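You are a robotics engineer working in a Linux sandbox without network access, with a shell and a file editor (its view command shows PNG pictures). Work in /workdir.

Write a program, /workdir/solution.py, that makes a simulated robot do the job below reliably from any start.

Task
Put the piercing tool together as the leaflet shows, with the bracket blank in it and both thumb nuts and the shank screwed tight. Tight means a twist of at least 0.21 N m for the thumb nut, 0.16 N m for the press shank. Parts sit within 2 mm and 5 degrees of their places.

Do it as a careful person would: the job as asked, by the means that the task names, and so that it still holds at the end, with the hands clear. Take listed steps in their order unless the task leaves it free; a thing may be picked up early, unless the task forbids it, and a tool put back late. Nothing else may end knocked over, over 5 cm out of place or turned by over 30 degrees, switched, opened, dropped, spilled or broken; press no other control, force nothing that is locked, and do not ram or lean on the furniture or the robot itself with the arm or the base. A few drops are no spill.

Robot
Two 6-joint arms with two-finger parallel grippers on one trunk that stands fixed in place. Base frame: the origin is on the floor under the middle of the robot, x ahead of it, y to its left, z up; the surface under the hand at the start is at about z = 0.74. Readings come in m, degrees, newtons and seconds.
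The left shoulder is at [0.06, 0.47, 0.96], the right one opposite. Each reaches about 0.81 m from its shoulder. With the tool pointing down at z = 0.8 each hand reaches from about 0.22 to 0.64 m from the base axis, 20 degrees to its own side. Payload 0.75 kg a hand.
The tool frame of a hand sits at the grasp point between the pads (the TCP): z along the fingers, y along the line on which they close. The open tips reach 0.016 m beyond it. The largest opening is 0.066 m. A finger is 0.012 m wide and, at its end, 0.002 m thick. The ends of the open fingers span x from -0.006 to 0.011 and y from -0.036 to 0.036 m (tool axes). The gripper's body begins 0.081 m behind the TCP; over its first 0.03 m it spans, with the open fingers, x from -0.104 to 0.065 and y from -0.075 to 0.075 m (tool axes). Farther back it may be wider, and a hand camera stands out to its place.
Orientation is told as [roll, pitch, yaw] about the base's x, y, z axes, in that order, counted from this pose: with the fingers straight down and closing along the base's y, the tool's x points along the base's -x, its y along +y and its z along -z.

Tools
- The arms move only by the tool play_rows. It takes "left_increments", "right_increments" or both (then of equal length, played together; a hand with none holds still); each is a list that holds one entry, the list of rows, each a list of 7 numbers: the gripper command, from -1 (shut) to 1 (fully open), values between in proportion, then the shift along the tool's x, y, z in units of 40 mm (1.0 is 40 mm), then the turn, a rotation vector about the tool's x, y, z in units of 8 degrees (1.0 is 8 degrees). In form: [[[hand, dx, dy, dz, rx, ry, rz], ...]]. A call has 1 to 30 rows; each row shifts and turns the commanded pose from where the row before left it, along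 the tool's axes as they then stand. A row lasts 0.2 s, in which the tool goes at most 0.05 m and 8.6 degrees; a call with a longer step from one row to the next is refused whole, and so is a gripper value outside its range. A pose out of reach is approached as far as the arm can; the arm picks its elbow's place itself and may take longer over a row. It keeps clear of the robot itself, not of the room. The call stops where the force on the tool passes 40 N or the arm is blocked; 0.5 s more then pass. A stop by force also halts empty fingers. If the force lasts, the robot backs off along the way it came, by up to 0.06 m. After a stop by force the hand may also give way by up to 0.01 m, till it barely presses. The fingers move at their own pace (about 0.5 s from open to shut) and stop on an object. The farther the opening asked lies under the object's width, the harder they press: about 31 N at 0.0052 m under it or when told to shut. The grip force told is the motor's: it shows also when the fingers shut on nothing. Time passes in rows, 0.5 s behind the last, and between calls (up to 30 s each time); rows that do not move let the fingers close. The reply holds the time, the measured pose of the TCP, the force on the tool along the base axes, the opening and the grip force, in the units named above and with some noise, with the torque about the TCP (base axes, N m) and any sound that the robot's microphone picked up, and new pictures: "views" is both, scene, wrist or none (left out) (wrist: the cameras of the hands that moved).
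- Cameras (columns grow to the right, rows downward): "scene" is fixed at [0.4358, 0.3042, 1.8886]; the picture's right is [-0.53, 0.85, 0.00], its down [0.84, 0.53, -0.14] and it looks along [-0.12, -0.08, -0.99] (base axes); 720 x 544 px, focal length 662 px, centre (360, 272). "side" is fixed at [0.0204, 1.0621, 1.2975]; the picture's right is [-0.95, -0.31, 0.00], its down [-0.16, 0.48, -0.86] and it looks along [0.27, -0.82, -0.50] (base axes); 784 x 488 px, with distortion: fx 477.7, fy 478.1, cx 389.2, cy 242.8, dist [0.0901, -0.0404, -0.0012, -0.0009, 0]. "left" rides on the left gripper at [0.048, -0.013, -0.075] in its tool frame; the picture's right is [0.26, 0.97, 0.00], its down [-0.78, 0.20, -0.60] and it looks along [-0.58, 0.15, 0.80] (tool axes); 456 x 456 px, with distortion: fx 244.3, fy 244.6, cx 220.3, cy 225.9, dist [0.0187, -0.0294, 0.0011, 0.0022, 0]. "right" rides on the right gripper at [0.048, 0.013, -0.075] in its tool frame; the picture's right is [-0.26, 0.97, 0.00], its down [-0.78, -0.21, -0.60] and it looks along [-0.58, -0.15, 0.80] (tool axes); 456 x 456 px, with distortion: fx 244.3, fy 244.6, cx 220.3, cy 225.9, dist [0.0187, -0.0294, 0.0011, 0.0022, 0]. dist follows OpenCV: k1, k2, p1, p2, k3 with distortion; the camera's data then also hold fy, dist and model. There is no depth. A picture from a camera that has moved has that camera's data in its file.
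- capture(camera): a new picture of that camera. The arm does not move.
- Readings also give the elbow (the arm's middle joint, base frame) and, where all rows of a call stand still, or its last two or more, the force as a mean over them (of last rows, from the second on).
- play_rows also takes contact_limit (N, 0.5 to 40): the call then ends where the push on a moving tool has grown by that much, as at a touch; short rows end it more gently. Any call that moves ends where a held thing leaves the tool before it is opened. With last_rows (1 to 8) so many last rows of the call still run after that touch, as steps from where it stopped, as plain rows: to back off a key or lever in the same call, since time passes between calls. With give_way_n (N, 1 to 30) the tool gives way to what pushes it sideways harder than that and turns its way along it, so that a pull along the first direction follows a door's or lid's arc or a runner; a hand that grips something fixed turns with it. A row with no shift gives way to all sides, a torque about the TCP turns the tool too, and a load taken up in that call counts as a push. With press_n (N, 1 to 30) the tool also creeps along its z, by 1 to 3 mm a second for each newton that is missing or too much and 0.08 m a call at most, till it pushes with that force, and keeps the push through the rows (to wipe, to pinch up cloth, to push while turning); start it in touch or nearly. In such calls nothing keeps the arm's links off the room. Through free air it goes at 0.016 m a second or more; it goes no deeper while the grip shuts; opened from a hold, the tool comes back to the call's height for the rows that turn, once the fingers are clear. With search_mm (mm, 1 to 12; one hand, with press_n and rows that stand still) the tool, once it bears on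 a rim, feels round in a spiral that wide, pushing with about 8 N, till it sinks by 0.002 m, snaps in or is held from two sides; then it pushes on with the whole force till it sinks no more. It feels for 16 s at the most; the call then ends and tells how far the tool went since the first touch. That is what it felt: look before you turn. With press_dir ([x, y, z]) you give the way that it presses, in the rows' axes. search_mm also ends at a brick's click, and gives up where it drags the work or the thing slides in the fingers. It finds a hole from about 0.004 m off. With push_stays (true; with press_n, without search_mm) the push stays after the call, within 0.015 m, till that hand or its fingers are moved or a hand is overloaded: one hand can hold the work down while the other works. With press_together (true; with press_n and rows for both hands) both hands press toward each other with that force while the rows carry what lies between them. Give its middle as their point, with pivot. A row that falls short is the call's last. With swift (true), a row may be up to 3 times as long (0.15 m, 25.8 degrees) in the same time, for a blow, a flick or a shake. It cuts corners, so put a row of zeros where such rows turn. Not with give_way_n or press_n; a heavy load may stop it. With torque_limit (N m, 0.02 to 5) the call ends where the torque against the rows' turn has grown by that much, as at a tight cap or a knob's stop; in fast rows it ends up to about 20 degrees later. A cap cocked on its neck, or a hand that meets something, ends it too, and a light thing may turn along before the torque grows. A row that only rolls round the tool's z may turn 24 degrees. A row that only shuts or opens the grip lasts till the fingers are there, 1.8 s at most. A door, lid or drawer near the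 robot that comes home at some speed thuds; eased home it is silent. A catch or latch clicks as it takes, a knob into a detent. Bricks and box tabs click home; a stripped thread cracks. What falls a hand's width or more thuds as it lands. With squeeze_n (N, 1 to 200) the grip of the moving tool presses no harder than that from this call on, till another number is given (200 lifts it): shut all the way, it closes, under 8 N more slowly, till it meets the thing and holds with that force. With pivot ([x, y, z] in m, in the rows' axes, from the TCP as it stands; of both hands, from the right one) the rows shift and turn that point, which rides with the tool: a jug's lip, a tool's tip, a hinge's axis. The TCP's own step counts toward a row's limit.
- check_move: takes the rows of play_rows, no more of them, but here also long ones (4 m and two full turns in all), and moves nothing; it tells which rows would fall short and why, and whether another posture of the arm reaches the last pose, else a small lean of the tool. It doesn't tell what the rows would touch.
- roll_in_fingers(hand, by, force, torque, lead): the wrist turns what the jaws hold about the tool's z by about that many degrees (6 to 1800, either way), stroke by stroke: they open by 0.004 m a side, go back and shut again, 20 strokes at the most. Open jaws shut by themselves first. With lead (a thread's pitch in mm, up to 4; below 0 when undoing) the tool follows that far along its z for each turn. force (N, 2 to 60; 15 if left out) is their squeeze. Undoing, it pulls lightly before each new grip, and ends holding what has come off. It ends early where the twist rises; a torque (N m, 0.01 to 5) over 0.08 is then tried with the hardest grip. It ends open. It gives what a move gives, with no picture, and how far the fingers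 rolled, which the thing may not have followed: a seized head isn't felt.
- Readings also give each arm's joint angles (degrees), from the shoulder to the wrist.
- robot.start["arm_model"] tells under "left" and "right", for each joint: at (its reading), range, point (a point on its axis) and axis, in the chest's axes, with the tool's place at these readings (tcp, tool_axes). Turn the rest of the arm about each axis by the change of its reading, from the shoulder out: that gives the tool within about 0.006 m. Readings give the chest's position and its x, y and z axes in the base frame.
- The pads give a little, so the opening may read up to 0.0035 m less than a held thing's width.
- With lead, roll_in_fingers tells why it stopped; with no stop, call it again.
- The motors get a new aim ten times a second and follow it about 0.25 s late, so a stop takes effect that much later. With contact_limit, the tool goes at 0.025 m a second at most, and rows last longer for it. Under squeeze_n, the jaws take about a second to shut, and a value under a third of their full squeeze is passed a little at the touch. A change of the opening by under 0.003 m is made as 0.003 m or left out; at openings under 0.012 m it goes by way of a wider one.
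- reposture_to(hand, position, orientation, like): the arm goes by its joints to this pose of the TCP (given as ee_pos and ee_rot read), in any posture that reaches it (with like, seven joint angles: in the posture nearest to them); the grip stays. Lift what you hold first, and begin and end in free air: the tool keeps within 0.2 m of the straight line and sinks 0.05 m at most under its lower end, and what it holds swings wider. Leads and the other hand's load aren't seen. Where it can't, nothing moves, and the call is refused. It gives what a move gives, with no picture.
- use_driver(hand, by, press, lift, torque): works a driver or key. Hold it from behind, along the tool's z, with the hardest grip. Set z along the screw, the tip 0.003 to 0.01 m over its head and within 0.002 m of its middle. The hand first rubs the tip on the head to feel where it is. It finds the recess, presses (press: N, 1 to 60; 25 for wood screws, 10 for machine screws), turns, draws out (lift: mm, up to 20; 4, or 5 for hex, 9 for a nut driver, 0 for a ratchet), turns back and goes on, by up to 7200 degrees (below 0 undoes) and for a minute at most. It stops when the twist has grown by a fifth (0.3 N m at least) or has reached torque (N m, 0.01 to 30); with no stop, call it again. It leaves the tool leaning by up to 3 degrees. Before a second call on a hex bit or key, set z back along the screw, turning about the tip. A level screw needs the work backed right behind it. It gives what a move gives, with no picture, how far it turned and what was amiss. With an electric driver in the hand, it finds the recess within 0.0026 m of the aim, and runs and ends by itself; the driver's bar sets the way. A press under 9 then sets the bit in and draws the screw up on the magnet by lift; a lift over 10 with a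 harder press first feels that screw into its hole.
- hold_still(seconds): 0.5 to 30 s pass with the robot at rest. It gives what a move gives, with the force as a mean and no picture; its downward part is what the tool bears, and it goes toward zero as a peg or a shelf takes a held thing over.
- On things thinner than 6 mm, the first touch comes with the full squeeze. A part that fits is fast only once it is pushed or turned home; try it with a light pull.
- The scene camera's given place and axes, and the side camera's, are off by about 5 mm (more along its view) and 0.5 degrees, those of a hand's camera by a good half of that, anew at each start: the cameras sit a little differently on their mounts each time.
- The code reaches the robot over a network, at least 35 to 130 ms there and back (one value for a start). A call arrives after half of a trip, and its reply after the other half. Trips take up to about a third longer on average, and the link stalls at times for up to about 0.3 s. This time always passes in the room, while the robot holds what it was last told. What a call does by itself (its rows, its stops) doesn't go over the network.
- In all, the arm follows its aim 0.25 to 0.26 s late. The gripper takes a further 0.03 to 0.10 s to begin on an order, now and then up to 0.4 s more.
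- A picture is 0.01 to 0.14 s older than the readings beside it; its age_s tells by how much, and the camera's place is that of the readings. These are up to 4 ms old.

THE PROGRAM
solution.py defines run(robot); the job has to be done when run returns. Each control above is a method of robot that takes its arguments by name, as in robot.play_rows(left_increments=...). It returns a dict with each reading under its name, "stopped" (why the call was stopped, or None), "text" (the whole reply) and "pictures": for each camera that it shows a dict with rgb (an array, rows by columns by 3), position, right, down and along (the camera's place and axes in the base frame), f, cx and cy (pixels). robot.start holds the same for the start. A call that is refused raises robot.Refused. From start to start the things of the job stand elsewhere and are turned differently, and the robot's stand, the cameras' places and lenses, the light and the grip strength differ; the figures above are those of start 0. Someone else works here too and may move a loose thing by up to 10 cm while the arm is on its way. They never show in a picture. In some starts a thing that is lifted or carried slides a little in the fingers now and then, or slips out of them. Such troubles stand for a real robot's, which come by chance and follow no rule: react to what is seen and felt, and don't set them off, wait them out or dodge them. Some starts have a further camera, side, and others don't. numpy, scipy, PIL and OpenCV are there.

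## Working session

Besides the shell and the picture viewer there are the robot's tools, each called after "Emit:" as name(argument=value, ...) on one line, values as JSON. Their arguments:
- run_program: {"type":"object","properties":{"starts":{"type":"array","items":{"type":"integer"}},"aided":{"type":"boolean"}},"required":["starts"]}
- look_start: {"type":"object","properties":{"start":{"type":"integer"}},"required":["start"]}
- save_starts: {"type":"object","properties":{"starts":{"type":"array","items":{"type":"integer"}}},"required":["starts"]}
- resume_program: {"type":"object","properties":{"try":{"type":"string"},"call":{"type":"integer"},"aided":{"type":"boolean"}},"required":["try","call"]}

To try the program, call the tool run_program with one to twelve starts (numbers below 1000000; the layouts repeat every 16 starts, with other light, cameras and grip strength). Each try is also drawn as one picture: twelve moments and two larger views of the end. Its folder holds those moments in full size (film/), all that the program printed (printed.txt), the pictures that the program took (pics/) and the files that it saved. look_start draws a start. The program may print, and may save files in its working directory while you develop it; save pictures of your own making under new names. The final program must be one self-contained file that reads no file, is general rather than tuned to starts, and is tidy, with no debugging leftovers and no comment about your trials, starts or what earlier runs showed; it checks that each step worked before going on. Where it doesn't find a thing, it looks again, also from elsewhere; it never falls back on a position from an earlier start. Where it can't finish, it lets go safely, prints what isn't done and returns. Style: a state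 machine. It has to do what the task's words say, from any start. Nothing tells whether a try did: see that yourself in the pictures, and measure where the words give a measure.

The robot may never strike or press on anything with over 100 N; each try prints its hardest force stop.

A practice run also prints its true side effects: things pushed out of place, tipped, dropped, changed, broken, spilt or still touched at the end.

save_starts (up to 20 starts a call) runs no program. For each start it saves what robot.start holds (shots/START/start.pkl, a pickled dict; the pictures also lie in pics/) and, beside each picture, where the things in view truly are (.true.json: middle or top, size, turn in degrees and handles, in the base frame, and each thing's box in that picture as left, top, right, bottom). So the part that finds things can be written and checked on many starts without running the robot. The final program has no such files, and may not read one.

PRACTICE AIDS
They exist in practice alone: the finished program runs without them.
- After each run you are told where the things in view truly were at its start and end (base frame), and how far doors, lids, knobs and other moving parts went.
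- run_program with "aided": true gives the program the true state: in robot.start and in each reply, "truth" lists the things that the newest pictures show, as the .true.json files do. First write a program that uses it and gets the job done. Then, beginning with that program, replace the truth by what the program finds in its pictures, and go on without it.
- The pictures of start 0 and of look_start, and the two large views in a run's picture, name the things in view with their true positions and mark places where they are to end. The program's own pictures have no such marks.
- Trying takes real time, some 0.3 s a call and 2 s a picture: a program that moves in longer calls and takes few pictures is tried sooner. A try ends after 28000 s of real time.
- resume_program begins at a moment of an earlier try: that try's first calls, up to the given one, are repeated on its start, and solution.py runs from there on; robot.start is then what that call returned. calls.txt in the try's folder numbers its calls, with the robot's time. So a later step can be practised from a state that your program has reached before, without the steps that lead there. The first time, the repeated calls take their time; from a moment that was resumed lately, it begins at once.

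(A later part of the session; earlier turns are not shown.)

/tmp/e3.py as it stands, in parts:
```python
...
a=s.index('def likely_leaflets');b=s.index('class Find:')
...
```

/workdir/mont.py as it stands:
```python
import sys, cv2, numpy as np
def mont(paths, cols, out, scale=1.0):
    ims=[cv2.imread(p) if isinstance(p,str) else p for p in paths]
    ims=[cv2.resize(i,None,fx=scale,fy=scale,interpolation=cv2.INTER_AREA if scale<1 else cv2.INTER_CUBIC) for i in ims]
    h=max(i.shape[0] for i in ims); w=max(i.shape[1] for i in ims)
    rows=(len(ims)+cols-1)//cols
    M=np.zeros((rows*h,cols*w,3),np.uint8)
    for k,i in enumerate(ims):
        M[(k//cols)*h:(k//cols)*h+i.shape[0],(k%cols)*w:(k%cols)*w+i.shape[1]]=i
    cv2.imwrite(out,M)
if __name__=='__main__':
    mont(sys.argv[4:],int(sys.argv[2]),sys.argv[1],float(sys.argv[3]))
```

View /workdir/v/a.png

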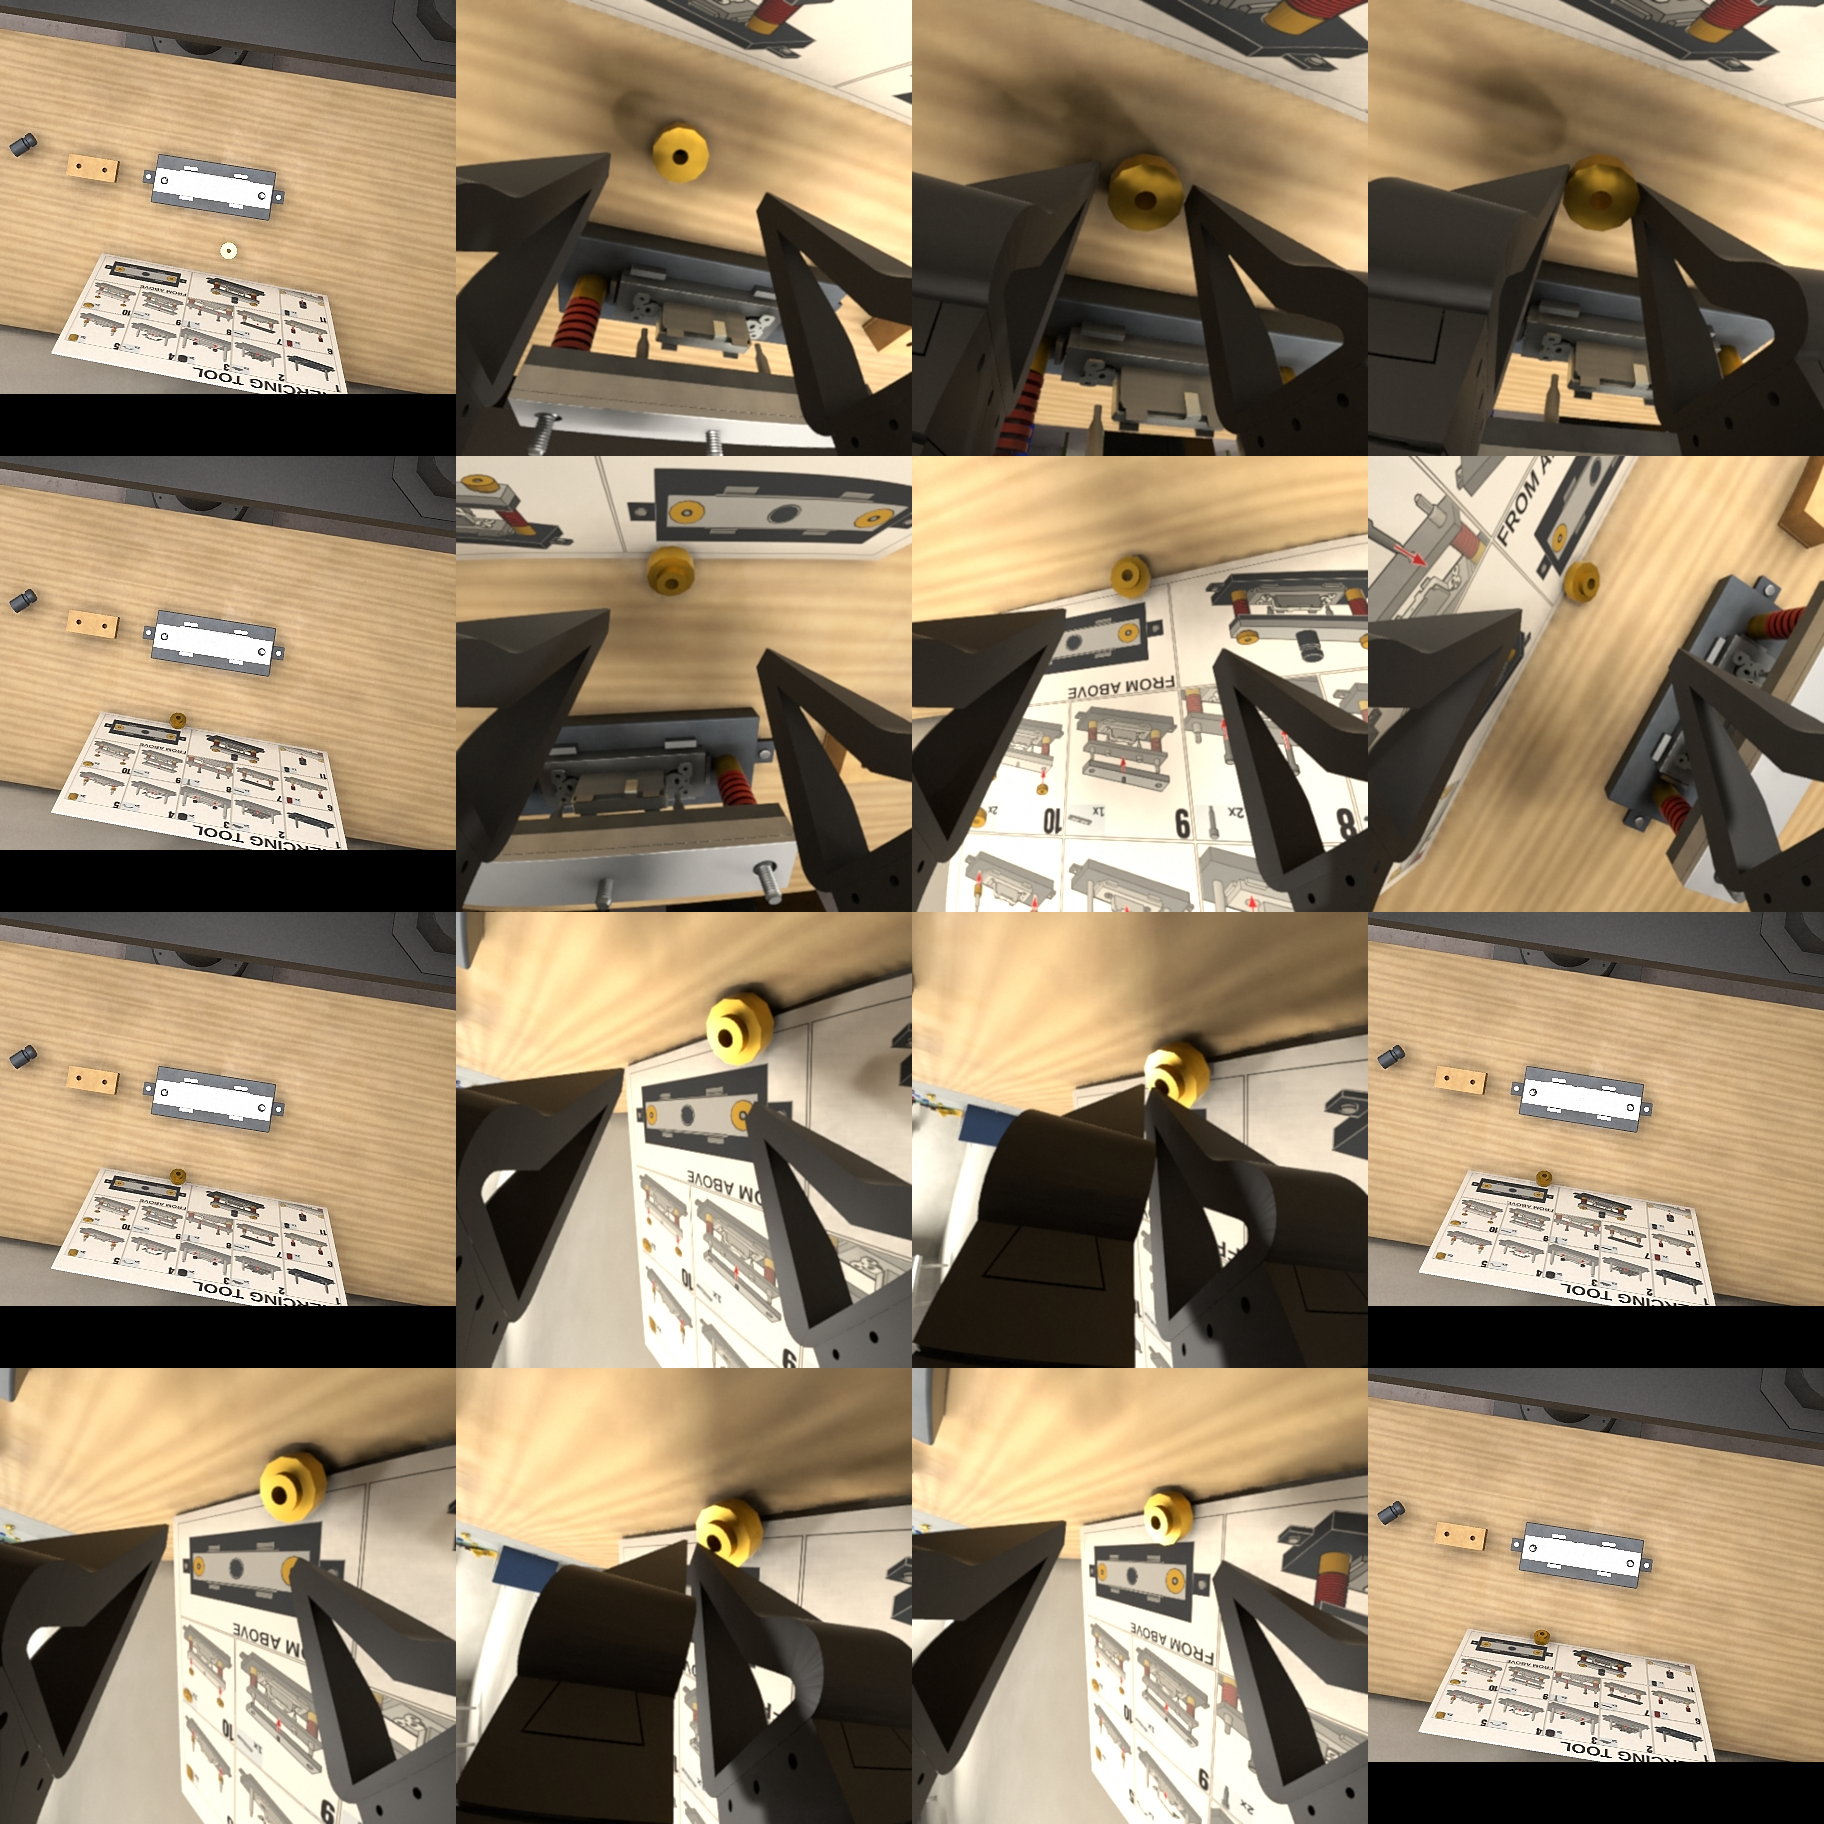

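```bash
cd /workdir && sed -n 260,720p src/s80_job.py
```

```text
                    bench.forget(other)
            bench.survey(view)
            return self.choose
        for other in near:
            if other is not thing:
                view.observe(other)
        if (thing.kind is not kind or length(between(expected, leg.tool)[3:]) > 30 * DEG
                or np.isinf(Planner(bench, thing, self.steps[0]).table_costs(hand.side, leg.tool[None], grip)[0])):
            return self.choose
        hand.set_opening(grip.to_take + 3 * MM * bool(leg.skew))
        above = raised(leg.tool, 20 * MM)
        glide(hand, above)
        if not settle(hand, above, 2 * MM) and miss(hand, above)[2] < -2.5 * MM:
            return self.let_be
        return self.slide if isinstance(grip, Press) else self.take

    def take(self):
        hand, thing, grip = self.leg.hand, self.leg.thing, self.leg.grip
        if lower(hand, self.leg.tool, 10 * MM, 5) < 3 * MM and self.bench.look(hand).observe(thing):
            settle(hand, raised(self.leg.tool, -0.5 * MM), 1.2 * MM, 1.2 * MM)
            hand.set_opening(0)
            if hand.grips(grip.width):
                self.take_into_hand()
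                return self.drag if grip is thing.kind.ends else self.lift
            hand.set_opening(grip.to_take + 3 * MM * bool(self.leg.skew))
        return self.let_be

    def let_be(self):
        """Draws back from a part that the fingers did not get round."""
        hand, thing = self.leg.hand, self.leg.thing
        self.failures.append(self.leg.tool)
        hand.bias = np.zeros(6)
        glide(hand, raised(hand.pose, LOOK_RISE))
        if thing.fallen:
            self.bench.forget(thing)
        else:
            thing.lay(self.bench.room, thing.rest, thing.place, 4, 5)
        return self.choose

    def slide(self):
        """Presses the fingertips on a part that no grip can get at, and slides it into the open."""
        bench, leg = self.bench, self.leg
        hand, thing = leg.hand, leg.thing
        bench.look(hand).observe(thing)
        settle(hand, raised(leg.tool, 5 * MM), 0.8 * MM, 2 * MM)
        way = way_into_the_open(bench, hand, thing)
        lower(hand, raised(leg.tool, -9 * MM), 3 * MM, 3)
        pressing = raised(hand.pose, -4 * hand.softness())
        hand.follow([hand.reading_at(shifted(pressing, share * way)) for share in np.linspace(0, 1, 8)], 3 * MM)
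        hand.bias = np.zeros(6)
        glide(hand, raised(hand.pose, LOOK_RISE))
        open_wide(bench, hand, hand.pose, leg.grip.to_take)
        bench.forget(thing)
        bench.survey(bench.look(hand))
        return self.choose

    def take_into_hand(self):
        """The fingers have shut: they have centred the part and laid it square to themselves."""
        leg = self.leg
        hand, thing, spot = leg.hand, leg.thing, carry(leg.grasp, leg.grip.pad)
        local = thing.seen_from(hand)[0] @ leg.spin
        R = rot_exp(np.cross(local[:3, :3] @ leg.grasp[:3, 1], [0, 1, 0])) @ local[:3, :3]
        local = pose(R, carry(local, spot) * [1, 0, 1] - R @ spot)
        thing.put(hand, local, carried_spread(lever(local[:3, 3] - leg.grip.pad), spread_of(np.array([0.6, 0.3, 0.6]), np.array([1, 2, 1]))))
        hand.hold(thing)
        self.vain_looks = 0

    def watch_held(self, view):
        """Sees how the part now sits in the fingers."""
        thing = view.hand.held
        if view.hand.empty:
            raise Trouble("the " + thing.kind.name + " has left the fingers")
        pivot = lever(thing.local[:3, 3] - self.leg.grip.pad)
        thing.loosen(carried_spread(pivot, spread_of(0.05, 0.15)))
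        return any(view.observe(thing, carried_spread(pivot, scale * SLIP)) for scale in (1, 6))

    def drag(self):
        hand, thing = self.leg.hand, self.leg.thing
        drag_nearer(self.bench, hand, shoulder_load(hand.joints, hand.payload) - 1.5)
        thing.lay(self.bench.room, thing.rest, thing.place, 4, 5)
        self.let_go(35 * MM)
        return self.choose

    def lift(self):
        hand = self.leg.hand
        for limit in (LIFTING_LIMIT, LIFTING_LIMIT - 0.6, LIFTING_LIMIT - 1.2):
            if shoulder_load(hand.joints, hand.payload) > limit:
                drag_nearer(self.bench, hand, limit - 0.2)
            start = hand.pose
            glide(hand, raised(start, 16 * MM), 5 * MM)
            if hand.pose[2, 3] - start[2, 3] > 7 * MM:
                break
            hand.bias = np.zeros(6)
            glide(hand, start)
        else:
            raise Trouble("the " + hand.held.kind.name + " does not come off the table")
        if not self.watch_held(self.bench.look(hand)):
            raise Trouble("the " + hand.held.kind.name + " is not seen in the fingers")
        return self.set_down if self.leg.stop else self.bring

    def let_go(self, rise):
        hand = self.leg.hand
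        hand.set_opening(self.leg.grip.to_let_go)
        hand.hold(None)
        hand.rest()
        glide(hand, raised(hand.pose, rise), 8 * MM)

    def set_down(self):
        bench, leg = self.bench, self.leg
        hand, thing = leg.hand, leg.thing
        planner = Planner(bench, thing, self.steps[0])
        if np.isinf(planner.stop_pose(leg, leg.stop)[0]):
            leg.stop = planner.way_out(leg)
        goal = planner.stop_pose(leg, leg.stop)[1]

        def over_table(height):
            T = goal @ leg.hold
            return raised(T, TABLE + height - carry(T @ thing.local, thing.kind.shape.corners)[:, 2].min())

        travel(bench, hand, over_table(15 * MM))
        view = bench.look(hand)
        view.observe(bench.first(BASE))
        self.watch_held(view)
        glide(hand, over_table(6 * MM))
        lower(hand, raised(goal @ leg.hold, -6 * MM), 4 * MM, thing.kind.weight + 3)
        thing.lay(bench.room, leg.stop[0], leg.stop[0].place_of(hand.pose @ inverse(leg.hold)), *((4, 5) if leg.pivoted else (1.5, 2)))
        self.let_go(35 * MM)
        return self.give_up if self.giving_up else self.choose

    # ---- fitting it

    @property
    def seat(self):
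        return self.bench.seat_of(self.steps[0])

    def tool_over_seat(self, height):
        return raised(self.seat @ self.spin, height) @ inverse(self.leg.thing.local)

    @property
    def drop(self):
        """How high over its seat the held part is let go."""
        step = self.steps[0]
        return step.drop + min(held_off(self.seat, step, self.tool_over_seat(step.drop)), 2.5 * MM)

    def watch_tool(self, view):
        """Sees where the base and the larger parts on it are from here; the plates have some play."""
        base = self.bench.first(BASE)
        view.observe(base)
        for thing in self.bench.things:
            if thing.parent is base and thing is not self.placed and thing.kind in (DIE_PLATE, PUNCH_PLATE, TOP_PLATE, NUT):
                thing.loosen(PLATE_PLAY * (thing.kind is not NUT))
                view.observe(thing)

    def bring(self):
        bench, hand, thing, step = self.bench, self.leg.hand, self.leg.thing, self.steps[0]
        costs = Planner(bench, thing, step).seat_costs(hand.side, self.leg.grip, inverse(thing.local)[None], -1 * MM)[0]
        if np.isinf(costs.min()):
            raise Trouble("the " + thing.kind.name + " cannot be brought to its seat as it is held")
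        self.spin, self.misses = spins(thing.kind, True)[costs.argmin()], []
        travel(bench, hand, shifted(self.tool_over_seat(step.entry + HOVER), step.outside * self.seat[:3, 0]))
        return self.line_up

    def line_up(self):
        hand, step = self.leg.hand, self.steps[0]
        if len(self.misses) >= MOST_MISSES:
            raise Trouble("the " + step.name + " does not go in")
        self.shift, sights = likeliest_hole(self.misses), 0
        for _ in range(3):
            view = self.bench.look(hand)
            self.watch_tool(view)
            sights += self.watch_held(view)
            if self.leg.pivoted:
                raise Trouble("the " + step.kind.name + " has turned in the fingers")
            goal = shifted(self.tool_over_seat(step.entry + 3 * MM), self.shift)
            near = length(miss(hand, goal)[:2]) < 2.5 * MM and length(miss(hand, goal)) < 5 * MM
            settle(hand, goal, 0.5 * MM, 2 * MM)
            if near and sights:
                break
        if not sights:
            raise Trouble("the " + step.kind.name + " is not seen in the fingers")
        return self.insert

    def insert(self):
        """Lowers the part into its guide, and sees that it went in rather than gave way in the fingers."""
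        hand, thing, step = self.leg.hand, self.leg.thing, self.steps[0]
        depth, before = min(5 * MM, step.entry - self.drop), thing.local
        left = lower(hand, shifted(self.tool_over_seat(step.entry - depth), self.shift), 3 * MM, thing.kind.weight + 4, LEEWAY)
        self.watch_held(self.bench.look(hand))
        corners = thing.kind.shape.corners
        given = (carry(hand.pose @ thing.local, corners) - carry(hand.pose @ before, corners))[:, 2].max()
        if step.torque and np.isfinite(left):
            return self.start_thread
        return self.back_off if left + max(given - 1.5 * MM, 0) >= 2 * MM or self.leg.pivoted else self.push_home

    def push_home(self):
        hand, weight, drop = self.leg.hand, self.leg.thing.kind.weight, self.drop
        if lower(hand, self.tool_over_seat(drop + 2 * MM), 10 * MM, weight + 8, LEEWAY) >= 2 * MM:
            return self.back_off
        left = lower(hand, self.tool_over_seat(drop or -5 * MM), 3.5 * MM, weight + 3, LEEWAY)
        return self.release if left < (2 if drop else 7) * MM else self.back_off

    def back_off(self):
        hand, step = self.leg.hand, self.steps[0]
        landed = -miss(hand, self.tool_over_seat(step.entry))
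        if abs(landed[2]) < 3 * MM:
            self.bench.note_touch(self.leg.thing, self.bench.fitted(step.host), landed[2] + 0.5 * MM)
        self.misses.append(landed)
        glide(hand, raised(hand.pose, max(0, -landed[2]) + 5 * MM), 6 * MM)
        return self.line_up

    def leave_on_seat(self, height, off=np.zeros(6)):
        base, self.placed = self.bench.first(BASE), self.leg.thing
        spread = spread_of(np.array([0.6, 0.6, 0.15 + height / MM]), np.array([0.1, 0.1, 0.4]))
        self.placed.put(base, inverse(base.pose) @ raised(nudged(self.seat, off), height), spread)
        self.leg.hand.hold(None)

    def release(self):
        self.fell = False
        self.leave_on_seat(0)
        self.let_go(self.steps[0].entry + HOVER)
        return self.check

    # ---- screwing it down

    def tool_on_screw(self, angle):
        """The tool's pose on the part, turned clockwise about the screw's axis."""
        return raised(self.seat @ self.spin @ pose(rot_z(-angle)), 3.5 * MM) @ self.leg.grasp

    def swing_to(self, angle):
        """Turns the hand about the screw: by the wrist alone if the tool is upright, else with the whole arm."""
        hand, start, self.angle = self.leg.hand, self.angle, angle
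        if tilt_of(self.leg.grasp) < 1 * DEG:
            return hand.roll(angle - start)
        angles = np.linspace(start, angle, int(abs(angle - start) / (8 * DEG)) + 2)
        path, bias = np.array([hand.reading_at(self.tool_on_screw(angle)) for angle in angles]), hand.bias
        stopped = hand.follow(path[1:] + (hand.joints - path[0]) * (hand.grip < -0.9))
        hand.bias = bias
        return stopped

    def start_thread(self):
        """Turns the part onto its thread and tries it with a light pull, before the fingers let go of it."""
        hand, thing = self.leg.hand, self.leg.thing
        lower(hand, self.tool_over_seat(0), 3 * MM, thing.kind.weight + 3)
        landed = -miss(hand, self.tool_over_seat(self.steps[0].entry))
        self.angle, self.peaks = 0, []
        self.swing_to(min(120 * DEG, room_to_turn(self.bench, hand, self.tool_on_screw, thing)[1]))
        if comes_up(hand, 3):
            self.misses.append(landed)
            glide(hand, raised(hand.pose, max(0, -landed[2]) + 3 * MM), 6 * MM)
            return self.line_up
        self.leave_on_seat(4 * MM)
        return self.turn

    @property
    def ample_twist(self):
        """The reading of a single stroke that is past the step's torque for sure."""
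        return self.steps[0].torque + SINGLE_MARGIN + 0.1 * np.sin(tilt_of(self.leg.grasp))

    @property
    def tight(self):
        """Whether the peaks of the stiff strokes show the step's torque: two amply, or the last eight by their median."""
        about_wrist = self.steps[0].torque * np.cos(tilt_of(self.leg.grasp))
        return (sum(peak >= self.ample_twist for peak in self.peaks) >= 2
                or len(self.peaks) >= 8 and np.median(self.peaks[-8:]) >= about_wrist + MEDIAN_MARGIN)

    def turn(self):
        """One stroke, in bits that get short as the twist rises; it ends before slipping fingers can creep off the part."""
        hand, grip = self.leg.hand, self.leg.grip
        start, end, peak = self.angle, room_to_turn(self.bench, hand, self.tool_on_screw, self.placed)[1], 0.0
        gripped_at = miss(hand, self.tool_on_screw(start))
        while self.angle < end - 1 * DEG and peak < self.ample_twist and hand.grips(grip.width + 1 * MM):
            if self.swing_to(min(end, self.angle + (8 if peak > STIFF or self.peaks else 20) * DEG)):
                break
            if hand.twist > STIFF:
                peak = max(peak, hand.twist - 0.07)
                hand.rest(3)
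                peak = max(peak, hand.twist)
            if peak > STIFF:
                creeping = length(miss(hand, self.tool_on_screw(self.angle)) - gripped_at) > MOST_CREEP
                end = self.angle if creeping else min(end, self.angle + 40 * DEG)
            elif self.angle - start > 45 * DEG:
                self.peaks = []
        self.strokes += 1
        if peak > STIFF:
            self.peaks.append(peak)
        done = self.tight or len(self.peaks) >= MOST_STIFF_STROKES or self.strokes % MOST_STROKES == 0
        slipped_off = hand.opening < grip.width - 6 * MM
        if not slipped_off:
            hand.set_opening(grip.to_take)
        if done or slipped_off:
            self.leave_screw()
            return self.check if done else self.return_to_screw
        return self.regrip

    def leave_screw(self):
        glide(self.leg.hand, raised(self.leg.hand.pose, 30 * MM), 8 * MM)

    def regrip(self):
        hand, grip = self.leg.hand, self.leg.grip
        start, end = room_to_turn(self.bench, hand, self.tool_on_screw, self.placed)
        hand.relax()
        if self.swing_to(max(start, end - 90 * DEG) if self.peaks else start):
            raise Trouble("the hand does not turn back")
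        self.watch_tool(self.bench.look(hand))
        goal = self.tool_on_screw(self.angle)
        if length(miss(hand, goal)) < 9 * MM:
            settle(hand, goal, (1.2 if self.peaks else 1.8) * MM, 2.2 * MM, 8)
            hand.set_opening(0)
            if hand.grips(grip.width):
                hand.relax()
                return self.turn
            hand.set_opening(grip.to_take)
        raise Trouble("the fingers miss the " + self.placed.kind.name)

    def reach_round_placed(self, height, opening):
        """Brings the open fingers down round the part, which sits that high over its seat; returns the way left."""
        hand, step = self.leg.hand, self.steps[0]

        def tool(rise):
            return raised(self.seat @ self.spin, height + rise) @ self.leg.grasp

        hand.set_opening(opening)
        travel(self.bench, hand, shifted(tool(30 * MM), step.outside * self.seat[:3, 0]))
        self.watch_tool(self.bench.look(hand))
        settle(hand, tool(30 * MM if step.torque else 14 * MM), 1.5 * MM, 3 * MM)
        return lower(hand, tool(0), 10 * MM if step.torque else 5 * MM, 5)

    def return_to_screw(self):
        self.angle = 0
        if self.reach_round_placed(3.5 * MM, self.leg.grip.to_take) > 4 * MM:
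            raise Trouble("the fingers land on the " + self.placed.kind.name)
        return self.regrip

    # ---- checking, recovering and ending

    def check(self):
        """Measures how the part sits; looks again from other sides before it calls that wrong."""
        hand, thing, step = self.leg.hand, self.placed, self.steps[0]
        poses, off, bores, is_bush = [], None, 0, thing.kind is BUSH
        for spread in (spread_of(np.array([1.2, 1.2, 2]), 2), spread_of(np.array([2, 2, 5]), 5), spread_of(np.array([4, 4, 9]), 8)):
            point = carry(self.seat, 17 * MM * UP) if is_bush else thing.middle
            view = self.look_at(hand, point, 0.12 + 0.6 * thing.kind.shape.radius, poses, 45 * DEG)
            if view:
                poses.append(hand.pose)
                self.watch_tool(view)
                bores += is_bush and view.shows_bore(self.seat)
                if bores > self.fell:  # from one side, a bush that fell in askew may show its bore in the right place
                    return self.next_step(np.zeros(6))
                if view.observe(thing, spread):
                    off = between(self.seat, thing.pose)
                    if not is_bush and length(off[:2]) < 2 * MM and -2.8 * MM < off[2] < 2.2 * MM and tilt_of(thing.pose) < 4 * DEG:
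                        if step.torque and not self.tight:
                            break
                        return self.next_step(off * [1, 1, 0, 0, 0, not thing.kind.round])
        self.tries += 1
        if self.tries > MOST_TRIES:
            return self.give_up
        if off is not None and step.torque and length(off[:2]) < 2.5 * MM:
            self.peaks = sorted(self.peaks)[-1:]
            return self.return_to_screw
        if off is not None and length(off[:2]) > 15 * MM:
            return self.lose_placed
        return self.take_back

    def next_step(self, off):
        self.leave_on_seat(0, off)
        self.steps.pop(0)
        self.begin_step()
        return self.choose

    def take_back(self):
        """Takes a part that sits wrong, or is not seen, off its seat; if the fingers find nothing there, it has fallen."""
        hand, thing, grip, step = self.leg.hand, self.placed, self.leg.grip, self.steps[0]
        height = np.clip(between(self.seat, thing.pose)[2], step.drop, step.entry)
        self.reach_round_placed(height, min(grip.to_take + 4 * MM, WIDEST))
        hand.set_opening(max(grip.width - 8 * MM, 0))
        if hand.opening < grip.width - 4.5 * MM:
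            self.let_go(step.entry + HOVER)
            return self.lose_placed
        thing.put(hand, inverse(self.leg.grasp), carried_spread(lever(inverse(self.leg.grasp)[:3, 3] - grip.pad), SLIP))
        hand.hold(thing)
        self.placed = None
        if not comes_up(hand, 4):
            return self.release
        glide(hand, raised(hand.pose, step.entry - height + HOVER), 5 * MM)
        self.watch_held(self.bench.look(hand))
        self.leg.stop = Planner(self.bench, thing, step, self.failures).way_out(self.leg)
        return self.set_down

    def lose_placed(self):
        self.bench.forget(self.placed)
        self.placed = None
        return self.choose

    def recover(self):
        """Gets the hands into free air, and a part that is still held back onto the table."""
        bench = self.bench
        for hand in bench.hands:
            hand.rest()
            thing = hand.held
            if thing and hand.opening < self.leg.grip.width - 5 * MM:
                if self.leg.stop is None and length((thing.pose - self.seat)[:2, 3]) < 8 * MM:
                    self.fell = True
                    self.leave_on_seat(0)
                else:
                    bench.forget(thing)
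                    hand.hold(None)
            if not hand.held and hand.grip < 0 and self.leg:
                hand.set_opening(self.leg.grip.to_let_go)
            hand.bias = np.zeros(6)
            if any(Route(bench, hand).rise() for _ in range(2)):
                hand.guess_aim()
                hand.reset_aim()
            elif hand.held:
                return self.leave_here
            if hand.held:
                self.leg.stop = Planner(bench, thing, self.steps[0], self.failures).way_out(self.leg)
                return self.set_down
        if self.giving_up or self.tries > MOST_TRIES:
            return self.give_up
        return self.check if self.placed else self.choose if self.ready else self.find_base

    def leave_here(self):
        """Lowers a part that the arm cannot raise till it rests, and lets go of it."""
        hand, thing = self.leg.hand, self.leg.thing
        height = carry(thing.pose, thing.kind.shape.corners)[:, 2].min() - TABLE
        hand.bias = np.zeros(6)
        lower(hand, raised(hand.pose, -height - 5 * MM), 6 * MM, thing.kind.weight + 3)
        if length((thing.pose - self.seat)[:2, 3]) < 15 * MM:
            return self.release
        thing.lay(self.bench.room, thing.rest, thing.place, 6, 8)
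        self.let_go(35 * MM)
        return self.give_up if self.giving_up else self.choose

    def give_up(self):
        self.giving_up = True
        return self.recover if any(hand.held for hand in self.bench.hands) else self.finish

    def finish(self):
        for hand in self.bench.hands:
            park(self.bench, hand)
        return self.report

    def report(self):
        if self.steps:
            print("Not done:", ", ".join(step.name for step in self.steps))
        else:
            print("The piercing tool is together, with the nuts and the shank tight.")


def footprint(thing, margin):
    mask = np.zeros(MAP_SIZE, np.uint8)
    fill_hull(mask, (carry(thing.pose, thing.kind.shape.corners)[:, :2] - MAP_CORNER) / CELL)
    return cv2.dilate(mask, disc(margin)) > 0


def run(robot):
    job = Job(robot)
    state = job.find_base
    while state:
        state = job.advance(state)
```

```bash
cd /workdir && cat > ends.py <<'E'
import sys,glob,cv2,numpy as np
from mont import mont
I=[]
for r in sorted(glob.glob(f'runs/{sys.argv[1]}_start*')):
    F=sorted(glob.glob(r+'/film/*.png'));a,b=cv2.imread(F[0]),cv2.imread(F[-1])
    c=(0.3*a+0.7*b).astype(np.uint8)[100:];cv2.putText(c,r[-3:],(5,30),0,1,(0,255,255),2);I.append(c)
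mont(I,3,'v/a.png',0.85)
E
python ends.py 080
```

```text
(no output)
```

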